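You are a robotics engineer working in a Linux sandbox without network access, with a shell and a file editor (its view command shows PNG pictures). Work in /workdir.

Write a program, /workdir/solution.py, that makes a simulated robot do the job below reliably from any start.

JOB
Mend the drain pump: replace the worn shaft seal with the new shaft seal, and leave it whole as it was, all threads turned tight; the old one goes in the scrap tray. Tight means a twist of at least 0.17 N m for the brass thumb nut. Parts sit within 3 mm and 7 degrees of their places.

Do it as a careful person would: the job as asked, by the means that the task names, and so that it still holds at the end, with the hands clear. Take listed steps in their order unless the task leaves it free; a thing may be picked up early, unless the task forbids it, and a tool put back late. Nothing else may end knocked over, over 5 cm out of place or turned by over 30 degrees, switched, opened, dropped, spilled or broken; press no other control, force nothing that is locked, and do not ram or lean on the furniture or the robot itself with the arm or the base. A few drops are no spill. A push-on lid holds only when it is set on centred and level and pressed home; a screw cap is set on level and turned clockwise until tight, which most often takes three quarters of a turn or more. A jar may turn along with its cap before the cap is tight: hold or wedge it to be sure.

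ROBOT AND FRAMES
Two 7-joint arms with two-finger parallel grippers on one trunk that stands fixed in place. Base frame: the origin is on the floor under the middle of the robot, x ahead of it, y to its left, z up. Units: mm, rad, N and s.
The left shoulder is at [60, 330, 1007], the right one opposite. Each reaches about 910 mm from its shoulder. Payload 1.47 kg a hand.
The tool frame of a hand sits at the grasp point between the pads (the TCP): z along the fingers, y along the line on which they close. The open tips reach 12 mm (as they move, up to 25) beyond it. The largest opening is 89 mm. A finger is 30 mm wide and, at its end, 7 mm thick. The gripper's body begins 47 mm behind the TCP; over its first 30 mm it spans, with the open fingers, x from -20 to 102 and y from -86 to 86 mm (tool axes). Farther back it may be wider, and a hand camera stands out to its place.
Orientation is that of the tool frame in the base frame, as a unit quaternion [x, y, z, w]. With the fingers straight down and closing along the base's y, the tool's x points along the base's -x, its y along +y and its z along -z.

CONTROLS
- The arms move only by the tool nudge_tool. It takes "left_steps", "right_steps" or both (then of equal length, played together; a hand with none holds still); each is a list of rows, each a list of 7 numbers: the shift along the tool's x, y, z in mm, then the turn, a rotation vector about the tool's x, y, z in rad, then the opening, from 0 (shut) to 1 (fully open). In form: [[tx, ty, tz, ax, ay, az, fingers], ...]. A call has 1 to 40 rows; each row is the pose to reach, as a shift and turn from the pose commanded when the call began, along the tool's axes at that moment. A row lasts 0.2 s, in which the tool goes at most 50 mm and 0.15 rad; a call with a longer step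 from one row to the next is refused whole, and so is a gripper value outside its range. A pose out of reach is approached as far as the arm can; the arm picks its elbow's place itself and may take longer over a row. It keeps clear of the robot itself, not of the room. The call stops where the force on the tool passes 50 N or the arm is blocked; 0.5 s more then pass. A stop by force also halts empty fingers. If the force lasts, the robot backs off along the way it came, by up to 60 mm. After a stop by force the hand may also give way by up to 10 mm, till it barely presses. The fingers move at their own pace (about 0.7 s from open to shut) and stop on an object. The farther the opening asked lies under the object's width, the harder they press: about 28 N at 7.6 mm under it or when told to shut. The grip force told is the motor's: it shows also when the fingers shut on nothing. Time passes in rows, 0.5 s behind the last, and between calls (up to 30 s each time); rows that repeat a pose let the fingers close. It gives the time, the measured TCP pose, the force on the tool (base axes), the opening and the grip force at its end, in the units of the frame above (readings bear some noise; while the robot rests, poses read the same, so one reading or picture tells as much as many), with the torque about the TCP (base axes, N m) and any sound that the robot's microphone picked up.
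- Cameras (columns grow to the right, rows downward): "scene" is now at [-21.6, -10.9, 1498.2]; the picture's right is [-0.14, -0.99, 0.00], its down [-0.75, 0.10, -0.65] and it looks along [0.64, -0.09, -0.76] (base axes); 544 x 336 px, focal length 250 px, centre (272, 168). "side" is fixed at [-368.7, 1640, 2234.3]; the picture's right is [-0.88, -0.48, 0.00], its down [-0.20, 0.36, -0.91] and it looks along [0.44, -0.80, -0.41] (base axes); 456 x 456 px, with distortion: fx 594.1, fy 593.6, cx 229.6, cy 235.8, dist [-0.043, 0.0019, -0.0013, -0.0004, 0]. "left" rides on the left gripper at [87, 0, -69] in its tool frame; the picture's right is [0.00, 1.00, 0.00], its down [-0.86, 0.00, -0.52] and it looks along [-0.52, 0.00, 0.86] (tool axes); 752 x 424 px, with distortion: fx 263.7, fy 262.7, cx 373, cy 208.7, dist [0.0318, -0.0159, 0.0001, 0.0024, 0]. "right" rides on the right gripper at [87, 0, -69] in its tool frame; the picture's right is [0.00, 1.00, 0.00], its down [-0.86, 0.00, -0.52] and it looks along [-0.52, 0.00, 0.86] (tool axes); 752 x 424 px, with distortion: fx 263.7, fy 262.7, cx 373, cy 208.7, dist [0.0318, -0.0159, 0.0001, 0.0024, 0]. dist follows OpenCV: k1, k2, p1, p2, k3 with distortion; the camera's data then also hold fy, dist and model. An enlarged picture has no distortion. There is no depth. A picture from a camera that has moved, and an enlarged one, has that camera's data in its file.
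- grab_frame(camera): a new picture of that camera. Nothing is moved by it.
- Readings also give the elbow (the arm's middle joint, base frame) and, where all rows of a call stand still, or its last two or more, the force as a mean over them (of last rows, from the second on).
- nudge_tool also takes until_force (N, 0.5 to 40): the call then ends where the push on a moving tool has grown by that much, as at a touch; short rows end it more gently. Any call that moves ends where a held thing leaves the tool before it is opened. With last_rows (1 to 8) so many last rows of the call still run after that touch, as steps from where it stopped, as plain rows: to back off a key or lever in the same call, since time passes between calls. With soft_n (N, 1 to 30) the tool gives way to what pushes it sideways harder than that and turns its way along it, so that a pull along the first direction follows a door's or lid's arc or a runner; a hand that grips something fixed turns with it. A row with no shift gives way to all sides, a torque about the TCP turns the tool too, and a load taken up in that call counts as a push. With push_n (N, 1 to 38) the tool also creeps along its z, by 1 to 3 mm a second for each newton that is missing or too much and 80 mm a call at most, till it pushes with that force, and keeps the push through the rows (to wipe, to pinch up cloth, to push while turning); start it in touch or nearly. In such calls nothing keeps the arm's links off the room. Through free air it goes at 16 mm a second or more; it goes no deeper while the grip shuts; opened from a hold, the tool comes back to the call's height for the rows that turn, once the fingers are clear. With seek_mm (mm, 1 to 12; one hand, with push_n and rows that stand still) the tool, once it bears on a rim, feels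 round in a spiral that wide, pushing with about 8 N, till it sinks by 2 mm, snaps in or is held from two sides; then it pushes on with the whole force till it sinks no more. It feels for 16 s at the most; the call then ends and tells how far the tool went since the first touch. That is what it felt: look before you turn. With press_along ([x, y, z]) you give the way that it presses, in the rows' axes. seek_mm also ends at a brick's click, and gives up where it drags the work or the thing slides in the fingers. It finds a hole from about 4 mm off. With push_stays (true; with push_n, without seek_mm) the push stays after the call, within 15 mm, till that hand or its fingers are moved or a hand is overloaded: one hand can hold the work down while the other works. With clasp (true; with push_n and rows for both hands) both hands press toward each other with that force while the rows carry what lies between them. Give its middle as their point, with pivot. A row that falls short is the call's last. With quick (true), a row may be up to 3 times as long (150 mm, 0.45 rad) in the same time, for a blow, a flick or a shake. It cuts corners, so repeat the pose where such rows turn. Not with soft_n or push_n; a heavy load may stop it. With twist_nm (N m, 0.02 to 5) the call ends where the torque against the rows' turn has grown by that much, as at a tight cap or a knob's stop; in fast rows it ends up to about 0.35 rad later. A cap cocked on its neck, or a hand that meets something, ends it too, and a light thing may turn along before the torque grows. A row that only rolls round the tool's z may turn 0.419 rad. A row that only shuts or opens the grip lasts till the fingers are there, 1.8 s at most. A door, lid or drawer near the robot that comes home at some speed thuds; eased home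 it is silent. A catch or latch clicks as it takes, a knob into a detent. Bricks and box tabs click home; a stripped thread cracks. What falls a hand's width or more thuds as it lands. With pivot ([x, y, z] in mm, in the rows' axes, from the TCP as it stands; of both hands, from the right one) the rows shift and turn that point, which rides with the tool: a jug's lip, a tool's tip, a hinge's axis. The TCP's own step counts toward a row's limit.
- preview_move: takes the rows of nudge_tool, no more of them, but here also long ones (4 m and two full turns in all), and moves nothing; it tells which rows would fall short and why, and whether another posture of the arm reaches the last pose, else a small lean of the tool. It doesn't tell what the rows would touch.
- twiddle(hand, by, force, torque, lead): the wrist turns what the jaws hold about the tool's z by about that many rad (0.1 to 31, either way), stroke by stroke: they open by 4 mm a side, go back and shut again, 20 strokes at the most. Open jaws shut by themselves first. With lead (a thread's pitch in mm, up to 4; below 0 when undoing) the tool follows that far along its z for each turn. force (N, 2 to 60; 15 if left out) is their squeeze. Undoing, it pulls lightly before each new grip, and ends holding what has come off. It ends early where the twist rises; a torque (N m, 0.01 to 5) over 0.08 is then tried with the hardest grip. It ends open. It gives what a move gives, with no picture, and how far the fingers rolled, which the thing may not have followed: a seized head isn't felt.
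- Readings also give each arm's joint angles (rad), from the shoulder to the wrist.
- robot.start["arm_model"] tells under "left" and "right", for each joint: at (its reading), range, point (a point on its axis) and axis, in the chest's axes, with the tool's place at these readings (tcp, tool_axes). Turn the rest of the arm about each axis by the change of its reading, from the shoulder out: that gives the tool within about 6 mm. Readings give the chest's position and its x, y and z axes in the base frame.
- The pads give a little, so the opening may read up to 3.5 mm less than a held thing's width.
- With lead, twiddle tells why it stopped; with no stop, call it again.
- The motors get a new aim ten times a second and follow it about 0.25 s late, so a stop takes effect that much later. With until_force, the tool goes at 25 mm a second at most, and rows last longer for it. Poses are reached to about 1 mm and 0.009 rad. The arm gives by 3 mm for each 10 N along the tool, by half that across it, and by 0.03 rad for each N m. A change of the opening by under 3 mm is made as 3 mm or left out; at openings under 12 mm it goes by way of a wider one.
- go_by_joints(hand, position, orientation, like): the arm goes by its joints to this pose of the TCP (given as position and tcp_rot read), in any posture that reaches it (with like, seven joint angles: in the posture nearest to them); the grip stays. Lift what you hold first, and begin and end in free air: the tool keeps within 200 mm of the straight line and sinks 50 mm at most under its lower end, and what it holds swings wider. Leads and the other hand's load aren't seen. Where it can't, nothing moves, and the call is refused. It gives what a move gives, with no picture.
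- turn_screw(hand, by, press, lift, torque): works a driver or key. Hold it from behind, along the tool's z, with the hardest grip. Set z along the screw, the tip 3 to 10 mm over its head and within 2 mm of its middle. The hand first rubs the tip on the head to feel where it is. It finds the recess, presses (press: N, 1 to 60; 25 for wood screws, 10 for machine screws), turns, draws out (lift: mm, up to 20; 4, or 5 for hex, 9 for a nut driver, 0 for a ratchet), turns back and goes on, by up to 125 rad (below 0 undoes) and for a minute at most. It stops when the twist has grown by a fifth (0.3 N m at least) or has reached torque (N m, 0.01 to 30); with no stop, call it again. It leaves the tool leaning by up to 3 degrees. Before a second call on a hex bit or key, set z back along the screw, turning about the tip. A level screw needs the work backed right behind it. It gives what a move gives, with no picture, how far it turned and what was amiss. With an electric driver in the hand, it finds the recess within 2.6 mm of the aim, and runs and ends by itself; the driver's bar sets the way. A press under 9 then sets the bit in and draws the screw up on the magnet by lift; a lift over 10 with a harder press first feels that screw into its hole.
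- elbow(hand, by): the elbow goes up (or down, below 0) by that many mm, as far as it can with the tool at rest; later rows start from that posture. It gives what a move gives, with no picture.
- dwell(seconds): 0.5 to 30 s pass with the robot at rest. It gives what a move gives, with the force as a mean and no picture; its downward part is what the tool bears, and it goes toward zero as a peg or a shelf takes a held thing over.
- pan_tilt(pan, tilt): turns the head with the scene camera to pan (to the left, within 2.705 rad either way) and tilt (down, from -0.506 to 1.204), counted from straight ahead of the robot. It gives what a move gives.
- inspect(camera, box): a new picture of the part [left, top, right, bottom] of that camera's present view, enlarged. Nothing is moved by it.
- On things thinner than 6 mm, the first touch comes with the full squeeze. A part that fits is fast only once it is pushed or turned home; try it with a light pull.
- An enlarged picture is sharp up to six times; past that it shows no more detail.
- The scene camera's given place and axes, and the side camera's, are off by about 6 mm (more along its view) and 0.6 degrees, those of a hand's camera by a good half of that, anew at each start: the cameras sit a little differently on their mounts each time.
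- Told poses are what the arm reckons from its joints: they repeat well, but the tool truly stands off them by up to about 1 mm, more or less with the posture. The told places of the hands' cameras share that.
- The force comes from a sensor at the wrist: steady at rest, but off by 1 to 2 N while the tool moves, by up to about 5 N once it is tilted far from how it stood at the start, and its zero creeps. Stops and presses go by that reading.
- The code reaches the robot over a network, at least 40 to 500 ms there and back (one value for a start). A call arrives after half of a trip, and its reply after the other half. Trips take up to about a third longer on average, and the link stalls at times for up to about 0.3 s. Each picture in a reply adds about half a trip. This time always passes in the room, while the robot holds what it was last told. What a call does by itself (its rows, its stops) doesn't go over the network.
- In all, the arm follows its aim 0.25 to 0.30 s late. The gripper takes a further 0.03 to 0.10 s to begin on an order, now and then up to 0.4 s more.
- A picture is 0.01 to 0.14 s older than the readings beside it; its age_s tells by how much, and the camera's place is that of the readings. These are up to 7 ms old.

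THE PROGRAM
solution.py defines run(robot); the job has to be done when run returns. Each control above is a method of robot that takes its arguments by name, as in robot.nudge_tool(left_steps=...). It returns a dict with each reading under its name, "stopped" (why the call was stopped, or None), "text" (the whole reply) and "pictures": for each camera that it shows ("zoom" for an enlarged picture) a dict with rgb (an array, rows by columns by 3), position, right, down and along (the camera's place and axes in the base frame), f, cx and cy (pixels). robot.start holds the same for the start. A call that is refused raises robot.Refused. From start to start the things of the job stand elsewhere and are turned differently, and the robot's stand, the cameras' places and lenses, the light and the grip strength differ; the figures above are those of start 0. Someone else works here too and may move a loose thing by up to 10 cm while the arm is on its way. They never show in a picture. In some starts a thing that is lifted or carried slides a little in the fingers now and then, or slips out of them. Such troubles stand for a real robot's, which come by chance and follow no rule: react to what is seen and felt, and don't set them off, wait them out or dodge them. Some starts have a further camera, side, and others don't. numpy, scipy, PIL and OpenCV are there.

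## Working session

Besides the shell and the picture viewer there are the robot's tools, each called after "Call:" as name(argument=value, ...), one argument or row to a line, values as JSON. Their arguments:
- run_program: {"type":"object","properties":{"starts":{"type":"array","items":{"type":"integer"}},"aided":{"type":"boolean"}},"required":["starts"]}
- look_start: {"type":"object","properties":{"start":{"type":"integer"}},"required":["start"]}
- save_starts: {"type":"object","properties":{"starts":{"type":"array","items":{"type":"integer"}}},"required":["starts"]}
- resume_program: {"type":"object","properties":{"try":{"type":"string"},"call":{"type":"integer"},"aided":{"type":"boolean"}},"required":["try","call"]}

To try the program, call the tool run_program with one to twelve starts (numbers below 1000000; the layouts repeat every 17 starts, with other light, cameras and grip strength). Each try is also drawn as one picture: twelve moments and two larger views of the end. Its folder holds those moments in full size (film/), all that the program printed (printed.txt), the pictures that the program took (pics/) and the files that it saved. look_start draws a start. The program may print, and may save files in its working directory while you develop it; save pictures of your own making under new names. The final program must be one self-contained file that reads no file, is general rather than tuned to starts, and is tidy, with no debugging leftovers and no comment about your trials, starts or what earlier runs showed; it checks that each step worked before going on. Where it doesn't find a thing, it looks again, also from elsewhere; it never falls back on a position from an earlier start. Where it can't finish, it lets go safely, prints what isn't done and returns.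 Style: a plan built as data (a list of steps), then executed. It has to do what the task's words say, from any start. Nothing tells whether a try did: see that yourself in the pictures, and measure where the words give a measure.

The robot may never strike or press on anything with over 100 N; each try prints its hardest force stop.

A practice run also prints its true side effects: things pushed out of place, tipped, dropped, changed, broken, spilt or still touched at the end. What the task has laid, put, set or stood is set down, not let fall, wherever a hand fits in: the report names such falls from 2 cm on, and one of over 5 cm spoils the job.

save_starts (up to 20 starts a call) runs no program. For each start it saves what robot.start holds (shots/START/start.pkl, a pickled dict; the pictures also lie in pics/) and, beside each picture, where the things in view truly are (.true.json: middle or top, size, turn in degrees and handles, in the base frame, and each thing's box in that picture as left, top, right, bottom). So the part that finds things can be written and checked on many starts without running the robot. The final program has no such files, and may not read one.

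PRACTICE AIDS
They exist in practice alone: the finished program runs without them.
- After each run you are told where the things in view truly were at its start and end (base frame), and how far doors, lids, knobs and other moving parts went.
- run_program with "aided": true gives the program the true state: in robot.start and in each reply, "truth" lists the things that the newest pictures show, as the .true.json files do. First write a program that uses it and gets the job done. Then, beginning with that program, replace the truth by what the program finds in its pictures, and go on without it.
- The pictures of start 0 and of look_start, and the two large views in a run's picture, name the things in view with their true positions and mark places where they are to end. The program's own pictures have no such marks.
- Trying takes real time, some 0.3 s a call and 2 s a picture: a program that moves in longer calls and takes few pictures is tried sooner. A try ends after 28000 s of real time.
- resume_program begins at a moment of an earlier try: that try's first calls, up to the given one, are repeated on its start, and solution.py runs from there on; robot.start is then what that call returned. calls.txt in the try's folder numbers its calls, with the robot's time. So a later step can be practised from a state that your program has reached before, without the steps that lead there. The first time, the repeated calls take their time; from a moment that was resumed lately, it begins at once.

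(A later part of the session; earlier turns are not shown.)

```bash
cd /workdir && grep -nE "TRUTH|STEP" runs/023_start17/log.txt | cut -c1-200 | head -20; sed -n 1,60p runs/023_start17/log.txt | cut -c1-190 | grep -v TRUTH
```

```text
1:    0.0 STEP get ready call 0
6:   11.0 STEP find pump call 4
9:   13.7   TRUTH new seal [709, -82, 748] y-113 t0; back plate [665, 30, 798] y-90 t0; impeller [665, 30, 818] y-90 t0; pump cover [661, 30, 824] y-90 t0; impeller cap [665, 30, 835] y-90 t0; nut [72
11:   13.7 STEP measure pump call 6
14:   18.9   TRUTH new seal [709, -82, 748] y-113 t0; back plate [665, 30, 798] y-90 t0; impeller [665, 30, 818] y-90 t0; pump cover [661, 30, 824] y-90 t0; impeller cap [665, 30, 835] y-90 t0; nut [7
19:   24.1   TRUTH new seal [709, -82, 748] y-113 t0; back plate [665, 30, 798] y-90 t0; impeller [665, 30, 818] y-90 t0; pump cover [661, 30, 824] y-90 t0; impeller cap [665, 30, 835] y-90 t0; nut [7
24:   29.4   TRUTH new seal [709, -82, 748] y-113 t0; back plate [665, 30, 798] y-90 t0; impeller [665, 30, 818] y-90 t0; pump cover [661, 30, 824] y-90 t0; impeller cap [665, 30, 835] y-90 t0; nut [7
38:   46.6 STEP survey call 25
44:   54.9   TRUTH new seal [709, -82, 748] y-113 t0; back plate [665, 30, 798] y-90 t0; impeller [665, 30, 818] y-90 t0; pump cover [661, 30, 824] y-90 t0; impeller cap [665, 30, 835] y-90 t0; nut [7
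49:   57.4   TRUTH new seal [709, -82, 748] y-113 t0; back plate [665, 30, 798] y-90 t0; pump cover [661, 30, 824] y-90 t0; impeller cap [665, 30, 835] y-90 t0; nut [720, 30, 840] y-90 t0; nut [642, 8
54:   59.8   TRUTH new seal [709, -82, 748] y-113 t0; back plate [665, 30, 798] y-90 t0; pump cover [661, 30, 824] y-90 t0; impeller cap [665, 30, 835] y-90 t0; nut [720, 30, 840] y-90 t0; nut [642, 8
62:   62.6   TRUTH new seal [709, -82, 748] y-113 t0; back plate [665, 30, 798] y-90 t0; pump cover [661, 30, 824] y-90 t0; impeller cap [665, 30, 835] y-90 t0; nut [720, 30, 840] y-90 t0; nut [642, 8
66:   65.2   TRUTH new seal [709, -82, 748] y-113 t0; back plate [665, 30, 798] y-90 t0; pump cover [661, 30, 824] y-90 t0; impeller cap [665, 30, 835] y-90 t0; nut [720, 30, 840] y-90 t0; nut [642, 8
72:   68.4   TRUTH new seal [709, -82, 748] y-113 t0; back plate [665, 30, 798] y-90 t0; pump cover [661, 30, 824] y-90 t0; impeller cap [665, 30, 835] y-90 t0; nut [720, 30, 840] y-90 t0; nut [642, 8
78:   73.5   TRUTH new seal [709, -82, 748] y-113 t0; back plate [665, 30, 798] y-90 t0; pump cover [661, 30, 824] y-90 t0; impeller cap [665, 30, 835] y-90 t0; nut [720, 30, 840] y-90 t0; nut [642, 8
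112:  117.8   TRUTH new seal [325, 58, 13] y160 t90; back plate [665, 30, 798] y-90 t0; pump cover [661, 30, 824] y-90 t0; impeller cap [665, 30, 835] y-90 t0; nut [720, 30, 840] y-90 t0; nut [642, 80
115:  120.2   TRUTH new seal [325, 58, 13] y160 t90; back plate [665, 30, 798] y-90 t0; pump cover [661, 30, 824] y-90 t0; impeller cap [665, 30, 835] y-90 t0; nut [720, 30, 840] y-90 t0; nut [642, 80
119:  122.9   TRUTH new seal [325, 58, 13] y160 t90; back plate [665, 30, 798] y-90 t0; pump cover [661, 30, 824] y-90 t0; impeller cap [665, 30, 835] y-90 t0; nut [720, 30, 840] y-90 t0; nut [642, 80
122:  125.3   TRUTH new seal [325, 58, 13] y160 t90; back plate [665, 30, 798] y-90 t0; pump cover [661, 30, 824] y-90 t0; impeller cap [665, 30, 835] y-90 t0; nut [720, 30, 840] y-90 t0; nut [642, 80
128:  131.8   TRUTH new seal [325, 58, 13] y160 t90; back plate [665, 30, 798] y-90 t0; pump cover [661, 30, 824] y-90 t0; nut [720, 30, 840] y-90 t0; nut [642, 80, 840] y-90 t0; nut [642, -20, 840] y
    0.0 STEP get ready call 0
    4.0   #1 r 1 [0 0 0 0 0 0 0] go_by_joints p [ 430.3 -390.5 1037.5] F [-0.1  0.2  0.1] Tz 0.0 w 88.8 ff 0.1 roll -14 q [ 34 -26 -36 125 -15  77] 
    5.4   #2 r 2 [-0.26 -0.36  0.4  -0.   -0.   -0.    1.  ]  p [ 430.1 -389.2 1036.5] F [-0.2 -0.1 -0.2] Tz 0.0 w 88.8 ff 0.2 roll -14 q [ 34 -26 -36 125 -15  77] 
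    9.6   #3 l 1 [0 0 0 0 0 0 0] go_by_joints p [ 430.5  390.5 1037. ] F [0.  0.2 0.3] Tz 0.01 w 88.8 ff 0.1 roll 9 q [ 21 -23 -26 125 -10  76] 
   11.0   #4 l 2 [-0.49  0.53 -0.1  -0.    0.    0.    1.  ]  p [ 429.4  389.  1037.1] F [-0.3  0.2  0.1] Tz 0.02 w 88.8 ff 0.0 roll 9 q [ 21 -23 -25 125 -10  76] 
   11.0 STEP find pump call 4
   13.7   #5 l 9 [ 72.29 302.69  61.66  -0.13   0.42   0.59   0.  ]  p [549.1 101.7 975.9] F [-0.4  0.   0.3] Tz 0.02 w 0.0 ff 22.4 roll 1 q [ 37  -2 -12 128  -1  29] 
   13.7   #6 grab_frame left tcp [549.1 101.7 975.9] mount [0. 0. 0. 0. 0. 0.] 
   13.7 < spot_pump [640.  60. 740.] range(695, 790, 15) = (Place([665.93  29.71 739.97],0.40),0.51)
   13.7 STEP measure pump call 6
   18.9   #7 l 11 [83.57 15.62 95.49 -0.25 -0.39  1.11  1.  ]  p [647.4  38.7 925.9] F [0. 0. 0.] Tz 0.0 w 88.8 ff 0.2 roll -66 q [32 41 -8 66  6 74] 
   18.9   #8 grab_frame left tcp [647.4  38.7 925.9] mount [0. 0. 0. 0. 0. 0.] 
   18.9   #9 inspect left tcp [647.4  38.7 925.9] mount [0. 0. 0. 0. 0. 0.] [219, 14, 463, 281]
   21.6   #10 l 2 [ 0.    0.    0.   -0.   -0.   -0.79  1.  ]  p [647.9  38.6 925.6] F [ 0.   0.2 -0.1] Tz 0.01 w 88.8 ff 0.0 roll -23 q [ 36  41 -15  66  10  74] 
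   24.1   #11 l 8 [ 0.3  -0.2   0.54  0.    0.   -0.79  1.  ]  p [648.8  38.3 924.9] F [-0.2  0.1  0.1] Tz 0.01 w 88.8 ff 0.2 roll 18 q [ 41  43 -24  66  17  75] 
   24.1   #12 grab_frame left tcp [648.8  38.3 924.9] mount [0. 0. 0. 0. 0. 0.] 
   24.1   #13 inspect left tcp [648.8  38.3 924.9] mount [0. 0. 0. 0. 0. 0.] [262, 1, 514, 275]
   26.8   #14 l 2 [ 0.    0.    0.   -0.   -0.   -0.79  1.  ]  p [648.9  38.8 924.9] F [0.2 0.  0.4] Tz 0.0 w 88.8 ff 0.1 roll 61 q [ 45  44 -31  66  22  75] 
   29.4   #15 l 8 [-0.13 -0.29 -0.03  0.    0.   -0.79  1.  ]  p [647.9  38.4 925.3] F [0.  0.1 0. ] Tz -0.01 w 88.8 ff 0.1 roll 104 q [ 48  46 -37  65  26  77] 
   29.4   #16 grab_frame left tcp [647.9  38.4 925.3] mount [0. 0. 0. 0. 0. 0.] 
   29.4   #17 inspect left tcp [647.9  38.4 925.3] mount [0. 0. 0. 0. 0. 0.] [287, 42, 518, 298]
   29.4 < calibrate Place([665.93  29.71 739.97],0.40) = ([-40.31   7.44   4.82  -0.2   13.92 -22.47],Place([667.29  38.47 739.97],26.84),0.58)
   29.4 > touch_top [667.29  38.47 853.97] 25 25 16 3
   29.4 < lean [667.29  38.47 853.97] 890.97 16 3 = 0
   34.2   #18 l 10 [-0.22 19.33 34.08 -0.    0.    1.11  0.18]  p [667.4  38.5 890.7] F [-0.1  0.1  0. ] Tz 0.0 w 15.6 ff 0.0 roll 43 q [ 40  49 -26  61  20  74] 
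   35.6   #19 l 2 [ -0.03  -0.02 -13.07  -0.    -0.    -0.     0.18]  p [667.8  38.6 903.6] F [-0.3  0.2  0.2] Tz -0.01 w 15.6 ff 0.1 roll 44 q [ 40  49 -26  59  20  76] 
   37.2   #20 l 3 [0.   0.   0.   0.   0.   0.   0.18]  p [667.8  38.5 903.7] F [-0.11  0.21  0.18] Tz -0.01 w 15.6 ff 0.0 roll 44 q [ 40  49 -26  59  20  76] 
   40.6   #21 l 20 [-0.02  0.05 49.91  0.    0.    0.    0.18] {'until_force': '3'} p [667.5  38.3 879.2] F [0.01 0.19 0.62] Tz 0.0 w 15.6 ff 0.0 roll 43 q [ 40  50 -26  62  20  72] stopped 
   42.1   #22 l 3 [-0.    0.    1.5   0.    0.    0.    0.18]  p [667.6  38.3 879.2] F [-0.04  0.08  1.87] Tz 0.01 w 15.6 ff 0.1 roll 43 q [ 40  50 -26  62  20  72] 
   43.7   #23 l 3 [-0.   -0.03  1.    0.    0.    0.    0.18]  p [667.6  38.2 879.1] F [-0.58  0.3   3.76] Tz 0.0 w 15.6 ff 0.0 roll 43 q [ 40  50 -26  62  20  72] 
   43.7 < touch_top [667.29  38.47 853.97] 25 25 16 3 = 0.13
   45.2   #24 l 3 [ 0.03  0.39 -2.4   0.    0.    0.    0.18]  p [667.6  38.3 879.2] F [ 0.46 -0.02  1.13] Tz 0.01 w 15.6 ff 0.0 roll 43 q [ 40  50 -26  62  20  72] 
   46.6   #25 l 2 [  0.    -0.01 -12.    -0.     0.    -0.     0.18]  p [667.4  37.8 891. ] F [ 0.41 -0.21 -0.08] Tz 0.0 w 15.6 ff 0.0 roll 44 q [ 40  49 -26  61  20  74] 
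   46.6 STEP survey call 25
   46.6 > unpin 
   50.3   #26 l 13 [ -53.06 -421.21 -145.69   -0.     -0.      0.31    0.18]  p [ 429.8  390.6 1035.4] F [ 0.11 -0.11 -0.28] Tz 0.0 w 15.6 ff 0.0 roll 15 q [ 37 -27 -38 125 -17  77] 
   51.7   #27 l 2 [ 0.19  0.74 -1.7   0.   -0.   -0.    0.18]  p [ 430.2  389.3 1037.8] F [ 0.01 -0.01 -0.18] Tz -0.01 w 15.6 ff 0.0 roll 15 q [ 37 -27 -38 125 -17  77] 
   54.9   #28 r 11 [ 111.59 -347.83   61.82    0.14    0.42   -0.61    0.  ]  p [595.9 -64.1 975. ] F [-0.4  0.2  0. ] Tz -0.05 w 0.0 ff 22.5 roll 5 q [ 48   9 -23 114   7  32] 
   54.9   #29 grab_frame right tcp [595.9 -64.1 975. ] mount [0. 0. 0. 0. 0. 0.] 
   54.9 < fit survey from Place([669.29  33.47 740.1 ],26.84) by [-0.3  -0.59  0.44] -1.30 share 0.36
   54.9 > unpin 
   57.4   #30 r 4 [-7.44 94.23 -3.57 -0.07 -0.    0.15  0.  ]  p [ 630.  -152.4  975.7] F [-0.5  0.2 -0.3] Tz -0.05 w 0.0 ff 22.6 roll 6 q [ 47  10 -31 115   9  32] 
   57.4   #31 grab_frame right tcp [ 630.  -152.4  975.7] mount [-5.76 -1.03  0.33  0.    0.    0.  ] 
   57.4 < spot_tray [ 726.18 -122.25  740.1 ] 260 = (Place([ 529.41 -122.06  740.1 ],140.06),0.54)
   57.4 > unpin 
   59.8   #32 r 4 [-103.69   32.97  -48.12   -0.03   -0.      0.06    0.  ]  p [ 531.  -217.9  975.1] F [-0.3  0.4  0. ] Tz -0.05 w 0.0 ff 22.6 roll -10 q [ 44 -14 -30 138 -14  30] 
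   59.8   #33 grab_frame right tcp [ 531.  -217.9  975.1] mount [-5.76 -1.03  0.33  0.    0.    0.  ] 
   59.8 < spot_tray [ 628.13 -194.27  740.1 ] 260 = (Place([ 522.27 -131.36  740.1 ],139.95),1.04)
   59.8 > find new seal right
   59.8 > seek new seal
   59.8 > unpin 
   59.8 > unpin 
   62.6   #34 r 5 [ 99.43 -87.55  46.06   0.06   0.    -0.13   0.  ]  p [ 616.7 -106.7  975.3] F [-0.6  0.5 -0.2] Tz -0.07 w 0.0 ff 22.7 roll 6 q [ 49  10 -28 114   9  32] 
```

View /workdir/runs/023_start17/film.png

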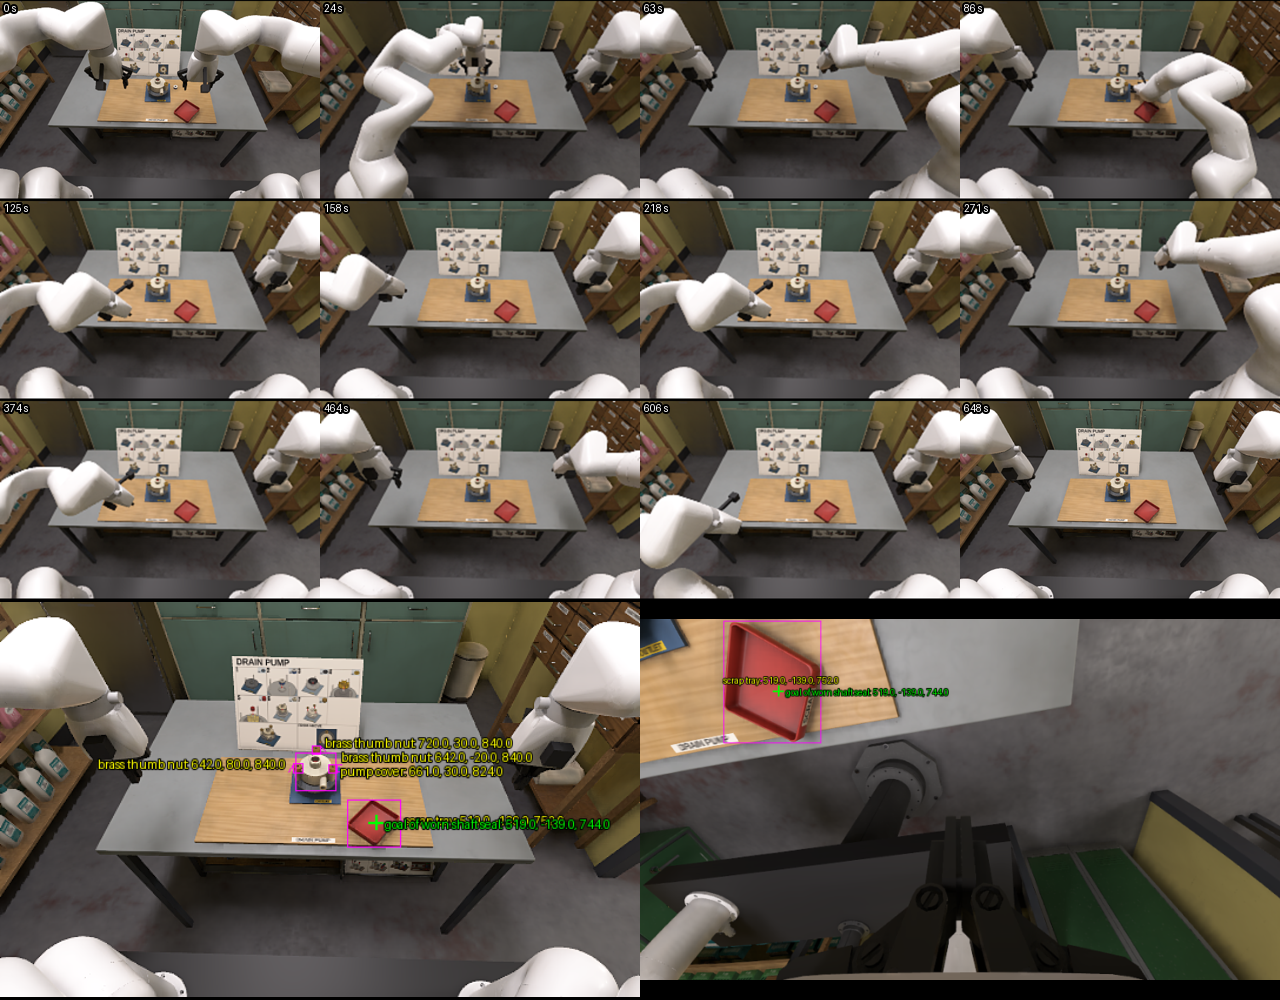

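```bash
cd /workdir && sed -n 60,112p runs/023_start17/log.txt | cut -c1-170 | grep -vE "TRUTH|unpin"; for s in $(seq 17 28); do grep -h "< calibrate" runs/023_start$s/log.txt | cut -c9-170; done
```

```text
   62.6   #34 r 5 [ 99.43 -87.55  46.06   0.06   0.    -0.13   0.  ]  p [ 616.7 -106.7  975.3] F [-0.6  0.5 -0.2] Tz -0.07 w 0.0 ff 22.7 roll 6 q [ 49  10 -28 114   9  32
   62.6   #35 grab_frame right tcp [ 616.7 -106.7  975.3] mount [-5.76 -1.03  0.33  0.    0.    0.  ] 
   65.2   #36 r 4 [-6.63 94.17 -3.28 -0.07 -0.    0.14  0.  ]  p [ 644.8 -197.6  975.5] F [-0.4  0.1 -0.4] Tz -0.04 w 0.0 ff 22.2 roll 6 q [ 43  10 -31 114   9  32] 
   65.2   #37 grab_frame right tcp [ 644.8 -197.6  975.5] mount [-5.76 -1.03  0.33  0.    0.    0.  ] 
   65.2 < sightings - [ 726.18 -122.25  740.1 ] = ([713.16 -73.91 755.07],[676.93 -59.51 830.32],[632.76 -53.31 904.65],..5)
   65.2 > examine new seal [713.16 -73.91 755.07]
   68.4   #38 r 7 [  27.59 -123.04  105.66   -0.14   -0.42    0.63    1.  ]  p [685.7 -62.1 890.6] F [-0.5 -0.1  0. ] Tz -0.01 w 88.8 ff 0.0 roll -37 q [ 38  52 -28  57  
   68.4   #39 grab_frame right tcp [685.7 -62.1 890.6] mount [-5.76 -1.03  0.33  0.    0.    0.  ] 
   68.4   #40 inspect right tcp [685.7 -62.1 890.6] mount [-5.76 -1.03  0.33  0.    0.    0.  ] [320, 74, 440, 194]
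   71.1   #41 r 2 [ 0.    0.    0.   -0.   -0.   -0.79  1.  ]  p [685.3 -61.9 891.6] F [-0.6  0.2  0. ] Tz -0.01 w 88.8 ff 0.0 roll 5 q [ 34  50 -20  58  16  75] 
   73.5   #42 r 7 [ 0.02 42.32 -0.21  0.    0.   -0.79  1.  ]  p [ 701.1 -101.3  891.2] F [-0.3  0.   0.1] Tz -0.01 w 88.8 ff 0.1 roll 52 q [ 27  49 -14  58  11  74] 
   73.5   #43 grab_frame right tcp [ 701.1 -101.3  891.2] mount [-5.76 -1.03  0.33  0.    0.    0.  ] 
   73.5   #44 inspect right tcp [ 701.1 -101.3  891.2] mount [-5.76 -1.03  0.33  0.    0.    0.  ] [320, 74, 440, 194]
   73.5 < sightings - [713.16 -73.91 755.07] = ([707.29 -78.85 730.33],[552.97 -35.99  81.21])
   73.5 < spot_pose - [713.16 -73.91 755.07] = (Pose([714.4  -78.72 744.12],lean 166 to -179),0.64)
   73.5 < spot_pose - [707.29 -78.85 730.33] = (Pose([713.87 -78.78 741.79],lean 166 to -175),0.60)
   73.5 < examine new seal [713.16 -73.91 755.07] = Pose([714.4  -78.72 744.12],lean 166 to -179)
   73.5 < seek new seal = Pose([714.4  -78.72 744.12],lean 166 to -179)
   73.5 > stand_up new seal Pose([714.4  -78.72 744.12],lean 166 to -179)
   73.5 < best_hold right new seal Pose([714.4  -78.72 744.12],lean 166 to -179) = (-148.59,60,[-8.    0.   21.95])
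   73.5 < free_spot right new seal (((219.57,-30.00),(212.29,-30),(212.29,60)),((264.57,-30.00),(257.29,-30),(257.29,60)),((174.57,-30.00),(167.29,-30),(167.29,60))) = ([
   80.2   #45 r 11 [13.77 -5.52  0.04 -0.32  1.01  0.55  0.54]  p [702.  -86.2 891.6] F [-0.6  0.7 -0.2] Tz -0.14 w 48.8 ff 0.1 roll 151 q [ 16  30   6 100 143  12] 
   82.0   #46 r 4 [-88.61   0.08  50.99  -0.     0.    -0.     0.54]  p [701.6 -86.9 788.4] F [-0.4  0.7 -0.5] Tz -0.14 w 48.8 ff 0.1 roll 155 q [ 27  41  -8 101 151  25]
   83.6   #47 r 3 [0.   0.   0.   0.   0.   0.   0.54]  p [701.6 -86.9 789.6] F [-0.34  0.81 -0.5 ] Tz -0.14 w 48.8 ff 0.0 roll 155 q [ 27  41  -8 101 151  25] 
   85.9   #48 r 7 [-23.12  -0.11  13.44   0.     0.     0.     0.54] {'until_force': '6'} p [701.5 -86.6 763.7] F [-1.76 -0.01  2.8 ] Tz -0.21 w 48.8 ff 0.1 roll 153 q [ 
   87.9   #49 r 3 [0. 0. 0. 0. 0. 0. 0.]  p [702.4 -86.8 764.6] F [-1.44 -0.43  4.23] Tz -0.14 w 25.6 ff 28.0 roll 154 q [ 30  45 -12 100 154  28] 
   89.5   #50 r 3 [ 3.64 -0.14 -2.69  0.    0.    0.    0.  ]  p [701.3 -86.9 766.5] F [-0.11  0.05 -0.01] Tz -0.15 w 25.6 ff 27.9 roll 154 q [ 30  45 -12 101 154  28] 
   91.1   #51 r 3 [ 3.88 -0.04 -2.27  0.    0.    0.    0.  ]  p [701.2 -86.9 771.1] F [-0.16 -0.08 -0.09] Tz -0.15 w 25.6 ff 28.0 roll 153 q [ 30  44 -12 101 153  28] 
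   93.0   #52 r 5 [118.69  -0.1  -68.57  -0.    -0.    -0.     0.  ]  p [700.8 -86.9 908.5] F [ 0.04  0.09 -0.1 ] Tz -0.15 w 25.6 ff 27.6 roll 139 q [ 29  28  -8 103 137 
   97.1   #53 r 14 [ -60.89 -252.47 -105.87    0.04   -1.57   -0.16    0.  ]  p [465.4  65.4 908.7] F [ 0.14 -1.11  0.2 ] Tz -0.01 w 25.6 ff 27.6 roll 2 q [ 50  58 -19  3
   97.1 > set_down right [451.86  54.48 740.1 ] 219.57
   99.0   #54 r 5 [ 64.62   0.37 111.83  -0.     0.     0.     0.  ]  p [465.4  65.6 779.3] F [ 0.24 -1.01  0.4 ] Tz 0.0 w 25.6 ff 28.5 roll 4 q [ 54  62 -21  54  18  97]
  100.4   #55 r 2 [ 0.44 -0.06 -0.29  0.   -0.    0.    0.  ]  p [466.5  65.5 779.3] F [ 0.14 -0.81  0.3 ] Tz 0.02 w 25.6 ff 27.7 roll 4 q [ 54  63 -21  53  18  97] 
  102.0   #56 r 3 [0. 0. 0. 0. 0. 0. 0.]  p [466.5  65.5 779.5] F [ 0.09 -0.8   0.18] Tz 0.02 w 25.6 ff 27.5 roll 4 q [ 54  63 -21  53  18  97] 
  104.3   #57 r 9 [11.04 -0.01 18.97  0.    0.    0.    0.  ] {'until_force': '3'} p [466.3  65.6 768.8] F [-0.05 -0.51  0.82] Tz 0.01 w 25.6 ff 28.1 roll 4 q [ 53  64 -2
  105.8   #58 r 3 [ 0.75 -0.    1.3   0.    0.    0.    0.  ]  p [466.3  65.8 768.8] F [-0.68 -0.96  2.86] Tz 0.01 w 25.6 ff 28.0 roll 4 q [ 53  64 -21  53  18  96] 
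  107.4   #59 r 3 [-0.55  0.16 -1.41  0.    0.    0.    0.  ]  p [466.3  65.7 768.8] F [ 0.02 -0.27  0.88] Tz 0.01 w 25.6 ff 27.7 roll 4 q [ 53  63 -21  54  18  96] 
  109.2   #60 r 3 [0.   0.   0.   0.   0.   0.   0.47]  p [466.3  65.7 768.8] F [ 0.01 -0.19  0.39] Tz 0.02 w 41.6 ff 0.2 roll 4 q [ 53  63 -21  54  18  96]  heard: thud,
  111.3   #61 r 5 [ -61.5     0.06 -105.71    0.     -0.     -0.      0.47]  p [466.6  65.8 890.6] F [ 0.05 -0.31  0.22] Tz 0.0 w 41.6 ff 0.1 roll 2 q [ 51  59 -20  41  1
  111.3 > seek new seal
  115.2   #62 r 14 [-348.87  328.13   34.15    0.23    0.49    0.83    0.47]  p [ 429.2 -390.5 1036.3] F [-0.15 -0.11  0.32] Tz -0.01 w 41.6 ff 0.0 roll -17 q [ 40 -28 -4
  117.8   #63 l 8 [-72.04 234.04  62.33  -0.14   0.42   0.65   0.  ]  p [396.  147.1 975.3] F [ 0.41  0.29 -0.08] Tz -0.03 w 0.0 ff 22.8 roll 17 q [ 50 -37 -22 155 -23  3
  117.8   #64 grab_frame left tcp [396.  147.1 975.3] mount [-40.31   7.51   4.71  -0.2   13.92 -22.47] 
< calibrate Place([665.93  29.71 739.97],0.40) = ([-40.31   7.44   4.82  -0.2   13.92 -22.47],Place([667.29  38.47 739.97],26.84),0.58)
< calibrate Place([717.52 131.53 736.07],-0.07) = ([ 2.8  -0.42 -0.25 -0.16  0.06  0.02],Place([714.87 129.33 736.07],-0.02),0.59)
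< calibrate Place([661.71 -20.37 740.43],-0.31) = ([ 1.11 -3.25 -0.83 -0.3  -0.31 -0.05],Place([665.04 -20.35 740.43],-0.23),0.47)
< calibrate Place([612.52 181.32 739.33],-0.09) = ([ 1.   -4.8   0.33 -0.33 -0.22 -0.14],Place([615.32 179.83 739.33],0.09),0.57)
< calibrate Place([619.57 131.86 737.12],-0.33) = ([ 2.8  -0.12 -0.77 -0.51  0.21 -0.03],Place([615.34 129.79 737.12],-0.22),0.51)
< calibrate Place([666.69 127.4  741.58],0.05) = ([-1.74  3.66  1.09  0.09 -0.11 -0.06],Place([665.17 130.43 741.58],0.23),0.48)
< calibrate Place([612.86 -20.25 733.51],0.32) = ([-0.46 -6.02 -2.02 -0.1  -0.18 -0.08],Place([615.23 -19.94 733.51],0.40),0.52)
< calibrate Place([711.72 131.06 739.81],-0.00) = ([-2.47 -3.54  0.06  0.08  0.09  0.06],Place([715.47 131.1  739.81],0.08),0.59)
< calibrate Place([664.49 126.49 736.21],0.29) = ([-2.13 -2.49 -0.36 -0.24 -0.36 -0.08],Place([665.76 130.04 736.21],0.21),0.56)
< calibrate Place([713.87  77.54 740.03],0.13) = ([-2.34 -0.83 -1.17 -0.37 -0.08 -0.03],Place([714.86  79.46 740.03],0.08),0.54)
< calibrate Place([666.36 126.83 739.95],-0.12) = ([-2.21  0.49  0.14 -0.35 -0.06 -0.1 ],Place([665.09 129.93 739.95],-0.03),0.57)
< calibrate Place([665.12 179.38 744.48],0.11) = ([-0.66  0.15 -0.05 -0.43 -0.02 -0.  ],Place([665.41 180.2  744.48],0.12),0.46)
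```

```bash
cd /workdir && n=$(grep -n TROUBLE runs/023_start18/log.txt | head -1 | cut -d: -f1); sed -n "$((n-32)),$((n+25))p" runs/023_start18/log.txt | cut -c1-230 | grep -v TRUTH
```

```text
 1184.6   #783 l 4 [-0.01 -0.02  9.15  0.    0.    0.    0.  ] {'until_force': '3'} p [693.   78.1 873.9] F [-2.25 -0.99  1.55] Tz 0.01 w 24.1 ff 27.8 roll 154 q [ 40  54 -35  59  29  75] stopped in row 3 (left hand): the force on
 1185.8   #784 l 3 [-0.  -0.   1.5  0.   0.   0.   0. ]  p [693.   78.1 873.9] F [-2.79 -0.97  2.64] Tz 0.01 w 24.1 ff 28.1 roll 154 q [ 40  54 -35  59  29  75] 
 1187.1   #785 l 3 [ 0.59 -0.85  2.24  0.    0.    0.    0.  ]  p [693.   78.1 873.8] F [-1.68 -0.93  5.37] Tz 0.02 w 24.1 ff 27.7 roll 154 q [ 40  54 -35  59  29  74] 
 1188.3   #786 l 3 [-0.92 -0.02 -3.64  0.    0.    0.    0.  ]  p [693.1  78.1 873.8] F [-3.16 -0.01  1.89] Tz 0.0 w 24.1 ff 28.4 roll 154 q [ 40  54 -35  59  29  75] 
 1189.4   #787 l 2 [ 0.27 -1.19  0.3   0.   -0.    0.    0.  ]  p [693.   78.1 873.8] F [ 0.15 -0.39  0.95] Tz -0.01 w 24.1 ff 28.3 roll 154 q [ 40  54 -35  59  29  75] 
 1190.5   #788 l 4 [ 0.   -0.01  9.09  0.    0.    0.    0.  ] {'until_force': '3'} p [693.   78.1 873.8] F [ 0.35 -0.09  1.05] Tz -0.01 w 24.1 ff 27.9 roll 154 q [ 40  54 -35  59  29  75] stopped in row 3 (left hand): the force o
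 1191.7   #789 l 3 [ 0.  -0.   1.5  0.   0.   0.   0. ]  p [693.   78.1 873.8] F [0.01 0.29 2.67] Tz -0.01 w 24.1 ff 28.1 roll 154 q [ 40  54 -35  59  29  75] 
 1193.0   #790 l 3 [0.06 0.08 2.22 0.   0.   0.   0.  ]  p [693.   78.1 873.8] F [-0.92  0.66  5.67] Tz 0.0 w 24.1 ff 27.3 roll 154 q [ 40  54 -35  59  29  74] 
 1194.2   #791 l 3 [-0.25  0.77 -3.72  0.    0.    0.    0.  ]  p [693.   78.1 873.8] F [0.76 0.16 1.6 ] Tz -0.01 w 24.1 ff 28.0 roll 154 q [ 40  54 -35  59  29  74] 
 1195.2   #792 l 2 [ 1.58  0.64  0.3   0.   -0.   -0.    0.  ]  p [693.   78.1 873.8] F [ 2.25 -2.29  0.15] Tz 0.01 w 24.1 ff 27.9 roll 154 q [ 40  54 -35  59  29  74] 
 1196.3   #793 l 2 [ 1.59  0.64  0.3   0.    0.   -0.    0.  ]  p [693.   78.2 873.9] F [ 5.75 -3.99 -1.05] Tz 0.01 w 24.1 ff 27.5 roll 153 q [ 40  54 -35  59  29  74] 
 1197.5   #794 l 4 [ 0.02 -0.01  9.23  0.    0.    0.    0.  ] {'until_force': '3'} p [692.9  78.2 873.8] F [0.55 0.11 0.85] Tz 0.0 w 24.1 ff 27.8 roll 153 q [ 40  54 -35  59  29  74] stopped in row 3 (left hand): the force on the
 1198.7   #795 l 3 [ 0.  -0.   1.5  0.   0.   0.   0. ]  p [692.9  78.2 873.8] F [-0.04  0.26  2.51] Tz 0.0 w 24.1 ff 28.4 roll 153 q [ 40  54 -35  59  29  74] 
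 1199.9   #796 l 3 [0.07 0.06 2.33 0.   0.   0.   0.  ]  p [692.9  78.2 873.8] F [-0.97  0.61  5.6 ] Tz 0.0 w 24.1 ff 28.4 roll 153 q [ 40  54 -35  59  29  74] 
 1201.2   #797 l 3 [-0.66 -0.36 -3.83  0.    0.    0.    0.  ]  p [692.9  78.2 873.8] F [0.79 0.05 1.36] Tz -0.01 w 24.1 ff 27.9 roll 153 q [ 40  54 -35  59  29  74] 
 1202.2   #798 l 2 [-0.93 -0.45  0.3   0.   -0.   -0.    0.  ]  p [693.   78.2 873.8] F [-3.15  2.81  1.85] Tz -0.01 w 24.1 ff 28.0 roll 154 q [ 40  54 -35  59  28  75] 
 1203.4   #799 l 4 [ 0.02 -0.01  9.11  0.    0.    0.    0.  ] {'until_force': '3'} p [693.   78.1 873.8] F [-0.45  2.51  1.25] Tz -0.02 w 24.1 ff 27.9 roll 154 q [ 40  54 -35  59  28  74] stopped in row 3 (left hand): the force o
 1204.6   #800 l 3 [ 0.  -0.   1.5  0.   0.   0.   0. ]  p [693.1  78.1 873.8] F [-4.08  3.42  3.32] Tz -0.01 w 24.1 ff 28.2 roll 154 q [ 40  54 -35  59  28  75] 
 1205.9   #801 l 3 [1.86 0.13 1.78 0.   0.   0.   0.  ]  p [692.9  78.2 873.8] F [0.53 1.83 3.78] Tz 0.01 w 24.1 ff 28.1 roll 153 q [ 40  54 -35  60  28  74] 
 1207.1   #802 l 3 [0.23 0.63 1.48 0.   0.   0.   0.  ]  p [692.9  78.2 873.8] F [-2.31  1.54  6.66] Tz 0.02 w 24.1 ff 27.3 roll 153 q [ 40  54 -35  60  28  74] 
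 1208.3   #803 l 3 [-1.48 -0.5  -4.76  0.    0.    0.    0.  ]  p [693.   78.1 873.8] F [-0.79  2.68  1.23] Tz -0.03 w 24.1 ff 28.0 roll 153 q [ 40  54 -35  59  28  74] 
 1209.4   #804 l 2 [-1.85  1.61  0.31  0.   -0.   -0.    0.  ]  p [693.2  78.1 873.8] F [-6.45  3.71  3.05] Tz 0.0 w 24.1 ff 28.0 roll 154 q [ 40  54 -35  58  28  75] 
 1210.4   #805 l 2 [-1.54  1.51  0.3   0.   -0.   -0.    0.  ]  p [695.4  76.7 873.7] F [-8.15  1.91  4.05] Tz 0.0 w 24.1 ff 28.4 roll 154 q [ 39  55 -34  57  29  76] 
 1211.5   #806 l 2 [ 1.06  1.35  0.2  -0.   -0.   -0.    0.  ]  p [695.4  76.8 873.7] F [-6.05 -0.79  3.45] Tz -0.02 w 24.1 ff 27.8 roll 154 q [ 39  55 -34  57  29  75] 
 1212.6   #807 l 4 [0.02 0.02 9.11 0.   0.   0.   0.  ] {'until_force': '3'} p [695.4  76.7 873.7] F [-0.45  0.91  1.15] Tz 0.0 w 24.1 ff 27.8 roll 154 q [ 39  54 -34  58  29  75] stopped in row 3 (left hand): the force on the too
 1213.8   #808 l 3 [0.  0.  1.5 0.  0.  0.  0. ]  p [695.4  76.8 873.7] F [-0.34  0.59  2.41] Tz 0.0 w 24.1 ff 28.6 roll 154 q [ 39  54 -34  58  29  75] 
 1215.1   #809 l 3 [0.22 0.1  2.39 0.   0.   0.   0.  ]  p [695.4  76.8 873.7] F [-1.77  0.95  6.72] Tz 0.0 w 24.1 ff 27.8 roll 154 q [ 39  54 -34  58  29  75] 
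 1216.3   #810 l 3 [-0.66 -0.66 -3.89  0.    0.    0.    0.  ]  p [695.4  76.7 873.7] F [-0.69  2.02  1.72] Tz -0.02 w 24.1 ff 28.3 roll 154 q [ 39  54 -34  57  29  75] 
 1217.3   #811 l 2 [ 2.69  2.32  0.19 -0.   -0.    0.    0.  ]  p [695.3  76.8 873.8] F [ 3.35 -2.49 -0.25] Tz 0.02 w 24.1 ff 27.9 roll 154 q [ 39  54 -34  58  29  75] 
 1218.4   #812 l 2 [ 2.62  2.37  0.28 -0.    0.   -0.    0.  ]  p [695.1  77.  873.8] F [ 6.65 -5.99 -0.75] Tz -0.03 w 24.1 ff 28.2 roll 153 q [ 40  54 -34  59  29  74] 
 1219.4   #813 l 2 [ 2.34  2.33  0.25 -0.01  0.01 -0.    0.  ]  p [693.9  77.3 873.8] F [ 5.45 -8.09 -0.05] Tz 0.0 w 24.1 ff 28.4 roll 154 q [ 39  54 -34  58  28  75] 
 1220.5   #814 l 2 [ 1.19  2.79  0.29 -0.   -0.   -0.    0.  ]  p [693.   78.1 873.9] F [ 2.75 -9.89  0.35] Tz -0.01 w 24.1 ff 27.5 roll 153 q [ 40  54 -34  59  28  75] 
 1220.5 TROUBLE Trouble('the left hand cannot get to [695.  80. 873.]') at [('screw_on', 1498), ('offer', 1231), ('travel', 686)]
 1220.5 STEP make safe call 814
 1220.5 < free_spot left right nut (((180.06,0.04))) = ([540.15 323.47 739.3 ],180.06)
 1220.5 > set_down left [540.15 323.47 739.3 ] 180.06
 1221.7   #815 l 2 [  0.01  -0.18 -14.41  -0.     0.    -0.     0.  ]  p [694.4  88.6 886.6] F [-0.05 -0.39  0.05] Tz -0.01 w 24.1 ff 28.4 roll 154 q [ 39  53 -35  57  27  77] 
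 1222.8   #816 l 2 [-4.92 -9.47 -1.87  0.01 -0.01  0.01  0.  ]  p [692.3  77.9 888.9] F [0.45 0.01 0.35] Tz -0.01 w 24.1 ff 27.6 roll 154 q [ 39  53 -35  57  28  77] 
 1225.6   #817 l 11 [133.75  54.26   0.71  -0.    -0.     1.26   0.  ]  p [616.4 200.5 888. ] F [ 0.25 -0.19  0.05] Tz -0.01 w 24.1 ff 27.5 roll 76 q [ 37  26 -28  99  14  58] 
 1227.0   #818 l 4 [ -0.02  -0.16 105.82   0.     0.    -0.     0.  ]  p [616.8 201.4 782.1] F [0.05 0.11 0.05] Tz 0.0 w 24.1 ff 27.6 roll 72 q [ 35  36 -25 103  20  46] 
 1230.0   #819 l 11 [  92.85 -110.84    0.06   -0.      0.      1.26    0.  ]  p [539.5 323.3 782.2] F [ 0.25  0.11 -0.05] Tz -0.01 w 24.1 ff 27.8 roll -6 q [ 17  20 -16 126   9  35] 
 1231.2   #820 l 3 [0. 0. 0. 0. 0. 0. 0.]  p [539.8 323.2 782.4] F [ 0.22  0.2  -0.04] Tz 0.0 w 24.1 ff 27.4 roll -6 q [ 17  20 -16 126   9  35] 
 1232.8   #821 l 12 [ 0.04  0.   27.75  0.    0.    0.    0.  ] {'until_force': '3'} p [540.5 323.7 777. ] F [0.03 0.01 0.19] Tz -0.01 w 24.1 ff 27.8 roll -6 q [ 16  21 -15 126   9  35] stopped in row 5 (left hand): the force on t
 1234.1   #822 l 3 [0.  0.  1.5 0.  0.  0.  0. ]  p [540.6 323.7 777. ] F [-0.93  0.09  3.05] Tz -0.01 w 24.1 ff 27.4 roll -6 q [ 16  21 -15 126  10  35] 
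 1234.1 TROUBLE Trouble('the right nut found no footing') at [('make_safe', 1555), ('park', 1154), ('set_down', 1144)]
 1234.1 STEP make safe call 822
 1234.1 < free_spot left right nut (((180.06,-0.09))) = ([540.15 323.47 739.3 ],180.06)
 1234.1 > set_down left [540.15 323.47 739.3 ] 180.06
 1235.2   #823 l 2 [ 0.92 -0.32 -1.   -0.   -0.    0.    0.  ]  p [540.6 323.7 777. ] F [-0.87 -0.09  3.29] Tz -0.01 w 24.1 ff 28.0 roll -6 q [ 16  21 -15 126  10  35] 
 1236.2   #824 l 2 [-0.7   0.23  0.19  0.    0.    0.    0.  ]  p [540.6 323.7 777. ] F [-0.67  0.01  3.19] Tz -0.01 w 24.1 ff 28.2 roll -6 q [ 16  21 -15 126  10  35] 
 1237.4   #825 l 3 [0. 0. 0. 0. 0. 0. 0.]  p [540.6 323.7 777. ] F [-0.65  0.09  3.12] Tz -0.01 w 24.1 ff 27.8 roll -6 q [ 16  21 -15 126  10  35] 
 1238.5   #826 l 9 [ 0.06  0.   22.14  0.    0.    0.    0.  ] {'until_force': '3'} p [540.5 323.7 777. ] F [ 0.38 -0.08 -2.33] Tz 0.0 w 24.1 ff 28.1 roll -6 q [ 16  21 -15 126   9  35] stopped in row 2 (left hand): the force on t
 1239.7   #827 l 3 [0.  0.  1.5 0.  0.  0.  0. ]  p [540.5 323.7 777. ] F [-0.31 -0.06 -0.02] Tz -0.01 w 24.1 ff 27.8 roll -6 q [ 16  21 -15 126  10  35] 
 1241.0   #828 l 3 [-0.1   0.02  1.68  0.    0.    0.    0.  ]  p [540.6 323.7 777. ] F [-2.16  0.    4.24] Tz -0.02 w 24.1 ff 27.5 roll -6 q [ 16  21 -15 126  10  35] 
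 1241.0 TROUBLE Trouble('the right nut found no footing') at [('make_safe', 1555), ('park', 1154), ('set_down', 1144)]
 1241.0 STEP make safe call 828
 1241.0 < free_spot left right nut (((180.06,-0.17))) = ([540.15 323.47 739.3 ],180.06)
 1241.0 > set_down left [540.15 323.47 739.3 ] 180.06
```

```bash
cd /workdir && n=$(grep -n "STEP screw on right" runs/023_start18/log.txt | head -1 | cut -d: -f1); sed -n "$n,$((n+52))p" runs/023_start18/log.txt | sed -E 's/ q \[.*\]//; s/TRUTH.*(nut.*nut.*nut[^;]*).*/TRUTH \1/' | cut -c1-190; ls runs/023_start18/pics | tail -8
```

```text
 1130.2 STEP screw on right nut call 736
 1130.2 > locate_pump 
 1131.7   #737 l 3 [ 19.49  47.28 -33.01   0.     0.    -0.24   1.  ]  p [700.  129.3 922.7] F [-0.17  0.03  0.11] Tz -0.01 w 88.7 ff 0.0 roll 13 
 1131.7   #738 grab_frame left tcp [700.  129.3 922.7] mount [ 2.79  1.24 -3.02 -0.16  0.06  0.02] 
 1131.7   TRUTH nut [541, 384, 748] y-17 t0; nut [692, 179, 840] y-28 t0; nut [542, 324, 748] y-131 t0
 1131.7   #739 inspect left tcp [700.  129.3 922.7] mount [ 2.79  1.24 -3.02 -0.16  0.06  0.02] [245, 0, 492, 275]
 1131.7 < fit locate_pump from Place([715.09 128.99 739.3 ],-0.00) by [ 0.27 -0.33  0.  ] 0.07 share 0.48
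 1131.7 < pump Place([715.36 128.66 739.3 ],0.06)
 1131.7 < nut_stroke right nut = (0,163.00)
 1131.7 > find right nut left
 1134.7   #740 l 9 [-214.79 -195.3    32.92   -0.     -0.     -0.      0.38]  p [485.2 324.  890.4] F [-0.07  0.13  0.41] Tz 0.0 w 34.3 ff 0.0 roll 2 
 1134.7   #741 grab_frame left tcp [485.2 324.  890.4] mount [ 2.79  1.24 -3.02 -0.16  0.06  0.02] 
 1134.7   TRUTH nut [541, 384, 748] y-17 t0; nut [692, 179, 840] y-28 t0; nut [542, 324, 748] y-131 t0
 1134.7   #742 inspect left tcp [485.2 324.  890.4] mount [ 2.79  1.24 -3.02 -0.16  0.06  0.02] [307, 36, 427, 156]
 1134.7 < spot_upright - Place([540.32 324.5  739.3 ],197.52) = (Place([541.69 323.42 739.3 ],0.00),0.92)
 1134.7 < find right nut left = Place([541.69 323.42 739.3 ],0.00)
 1134.7 > grip left right nut Place([541.69 323.42 739.3 ],0.00) 180.06 0
 1136.6   #743 l 3 [56.46  0.61  0.34  0.   -0.   -0.    0.38]  p [541.4 323.5 890.4] F [-0.37  0.03  0.41] Tz 0.0 w 34.3 ff 0.0 roll -1 
 1138.1   #744 l 4 [  0.43   0.33 102.05  -0.     0.     0.     0.38]  p [541.5 323.5 787.8] F [-0.17  0.03 -0.09] Tz -0.01 w 34.3 ff 0.0 roll -6 
 1139.3   #745 l 3 [0.   0.   0.   0.   0.   0.   0.38]  p [541.7 323.5 788.2] F [-0.33 -0.01 -0.05] Tz -0.01 w 34.3 ff 0.0 roll -6 
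 1141.2   #746 l 6 [ 0.18  0.09 21.27  0.    0.    0.    0.38] {'until_force': '6'} p [541.5 323.7 766.5] F [0.26 0.04 0.06] Tz 0.0 w 34.3 ff 0.1 roll -8 
 1142.6   #747 l 3 [0. 0. 0. 0. 0. 0. 0.]  p [541.5 323.4 766.5] F [ 0.13 -0.07  0.18] Tz -0.01 w 24.5 ff 27.6 roll -8 
 1142.6 < grip left right nut Place([541.69 323.42 739.3 ],0.00) 180.06 0 = True
 1143.6   #748 l 2 [-0.28 -0.01 -9.7  -0.   -0.    0.    0.  ]  p [541.2 323.5 776.2] F [ 0.36  0.24 -0.54] Tz -0.01 w 24.5 ff 27.4 roll -8 
 1144.9   #749 l 3 [36.14 59.3  -0.28  0.    0.    0.09  0.  ]  p [578.  264.5 777.5] F [0.06 0.44 1.26] Tz 0.0 w 24.1 ff 23.8 roll -6 
 1145.9   #750 l 2 [ -0.21   0.06 -33.9    0.     0.    -0.     0.  ]  p [577.7 264.3 810.4] F [ 0.16  0.34 -0.24] Tz -0.01 w 24.1 ff 27.9 roll -5 
 1147.9   #751 l 3 [29.65 39.73 -0.26  0.   -0.    0.07  0.  ]  p [603.6 223.2 811.6] F [ 0.16  0.14 -0.34] Tz -0.01 w 24.1 ff 28.1 roll -4 
 1149.1   #752 l 3 [ -0.22   0.24 -77.37  -0.    -0.    -0.     0.  ]  p [604.  223.3 888.6] F [ 0.06 -0.36 -0.34] Tz -0.01 w 24.1 ff 28.0 roll -2 
 1151.0   #753 l 6 [109.35 128.58  -0.41   0.    -0.     0.22   0.  ]  p [692.8  78.9 888.8] F [ 0.16  0.04 -0.54] Tz 0.0 w 24.1 ff 27.8 roll -3 
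 1151.0   #754 grab_frame left tcp [692.8  78.9 888.8] mount [ 2.79  1.24 -3.02 -0.16  0.06  0.02] 
 1151.0   TRUTH nut [541, 384, 748] y-17 t0; nut [692, 179, 840] y-28 t0; nut [693, 80, 859] y-156 t0
 1151.0   #755 inspect left tcp [692.8  78.9 888.8] mount [ 2.79  1.24 -3.02 -0.16  0.06  0.02] [306, 204, 426, 324]
 1151.0 < fit sits_true from Place([693.13  78.77 861.6 ],-21.88) by [0.16 0.99 0.  ] 0.00 share 0.46
 1151.0 < sits_true left = True
 1152.4   #756 l 2 [ 0.02  0.    8.3  -0.    0.    0.    0.  ]  p [692.4  79.4 880. ] F [ 0.26  0.04 -0.24] Tz 0.0 w 24.1 ff 27.5 roll -3 
 1154.7   #757 l 8 [ 0.   0.   0.  -0.  -0.  -2.9  0. ]  p [692.1  79.3 880.7] F [ 0.06  0.04 -0.34] Tz 0.0 w 24.1 ff 27.8 roll 154 
 1154.7 > offer right nut
 1155.7   #758 l 2 [-0.56 -0.36  1.7  -0.    0.   -0.    0.  ]  p [692.4  78.7 878.9] F [-0.44  0.54  0.06] Tz -0.01 w 24.1 ff 28.2 roll 154 
 1157.0   #759 l 3 [0. 0. 0. 0. 0. 0. 0.]  p [692.4  78.7 878.8] F [-0.09  0.03 -0.39] Tz 0.0 w 24.1 ff 27.2 roll 153 
 1158.0   #760 l 2 [-0.14 -0.01  5.12  0.    0.    0.    0.  ]  p [692.3  79.2 875.2] F [-2.05  1.01  2.65] Tz 0.0 w 24.1 ff 28.2 roll 153 
 1159.0   #761 l 2 [-0.82 -0.37  1.7  -0.   -0.   -0.    0.  ]  p [692.3  79.1 875.2] F [-5.65  2.91  6.05] Tz -0.03 w 24.1 ff 27.7 roll 154 
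 1160.1   #762 l 2 [-0.76 -0.3   1.7  -0.   -0.01  0.01  0.  ]  p [692.3  79.1 875.1] F [-7.45  4.01  9.15] Tz 0.01 w 24.1 ff 27.9 roll 153 
 1161.1   #763 l 2 [-0.76 -0.3   1.6   0.   -0.   -0.    0.  ]  p [692.5  79.1 875. ] F [-11.15   5.71  11.55] Tz -0.03 w 24.1 ff 28.1 roll 154 
 1162.3   #764 l 4 [-0.04  0.02  9.84  0.    0.    0.    0.  ] {'until_force': '3'} p [693.1  78.4 874. ] F [-0.25  2.31  1.05] Tz -0.01 w 24.1 ff 28.2 roll 154 stopped in row 3 (left hand):
 1163.6   #765 l 3 [-0.01  0.    1.5   0.    0.    0.    0.  ]  p [693.1  78.4 874. ] F [-4.47  4.32  3.5 ] Tz -0.02 w 24.1 ff 27.9 roll 154 
 1164.8   #766 l 3 [2.09 0.35 1.67 0.   0.   0.   0.  ]  p [693.   78.4 873.9] F [-0.19  2.64  4.35] Tz -0.01 w 24.1 ff 28.1 roll 153 
 1166.0   #767 l 3 [0.59 0.71 1.1  0.   0.   0.   0.  ]  p [692.9  78.5 873.9] F [0.39 1.66 4.87] Tz 0.02 w 24.1 ff 28.0 roll 153 
 1167.3   #768 l 3 [0.22 0.55 1.   0.   0.   0.   0.  ]  p [693.   78.5 873.9] F [-2.08  1.24  6.58] Tz 0.01 w 24.1 ff 28.1 roll 153 
 1168.5   #769 l 3 [-3.39 -1.63 -5.18  0.    0.    0.    0.  ]  p [693.1  78.4 873.9] F [-3.72  4.05  2.26] Tz -0.02 w 24.1 ff 27.7 roll 154 
 1169.5   #770 l 2 [-0.89  0.54  0.4  -0.   -0.   -0.    0.  ]  p [693.3  78.3 873.9] F [-7.85  5.71  2.95] Tz -0.02 w 24.1 ff 27.4 roll 154 
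 1170.7   #771 l 4 [-0.03  0.    9.15  0.    0.    0.    0.  ] {'until_force': '3'} p [693.4  78.2 873.9] F [-4.05  3.21  2.25] Tz -0.01 w 24.1 ff 28.4 roll 154 stopped in row 3 (left hand):
 1171.9   #772 l 3 [-0.01  0.    1.5   0.    0.    0.    0.  ]  p [693.4  78.3 873.9] F [-7.61  4.78  4.23] Tz -0.01 w 24.1 ff 27.8 roll 154 
 1173.2   #773 l 3 [2.09 0.34 1.19 0.   0.   0.   0.  ]  p [693.3  78.3 873.9] F [-5.19  3.66  5.93] Tz -0.01 w 24.1 ff 28.0 roll 154 
798_left.json
798_left.png
799_zoom.json
799_zoom.png
811_left.json
811_left.png
812_zoom.json
812_zoom.png
```

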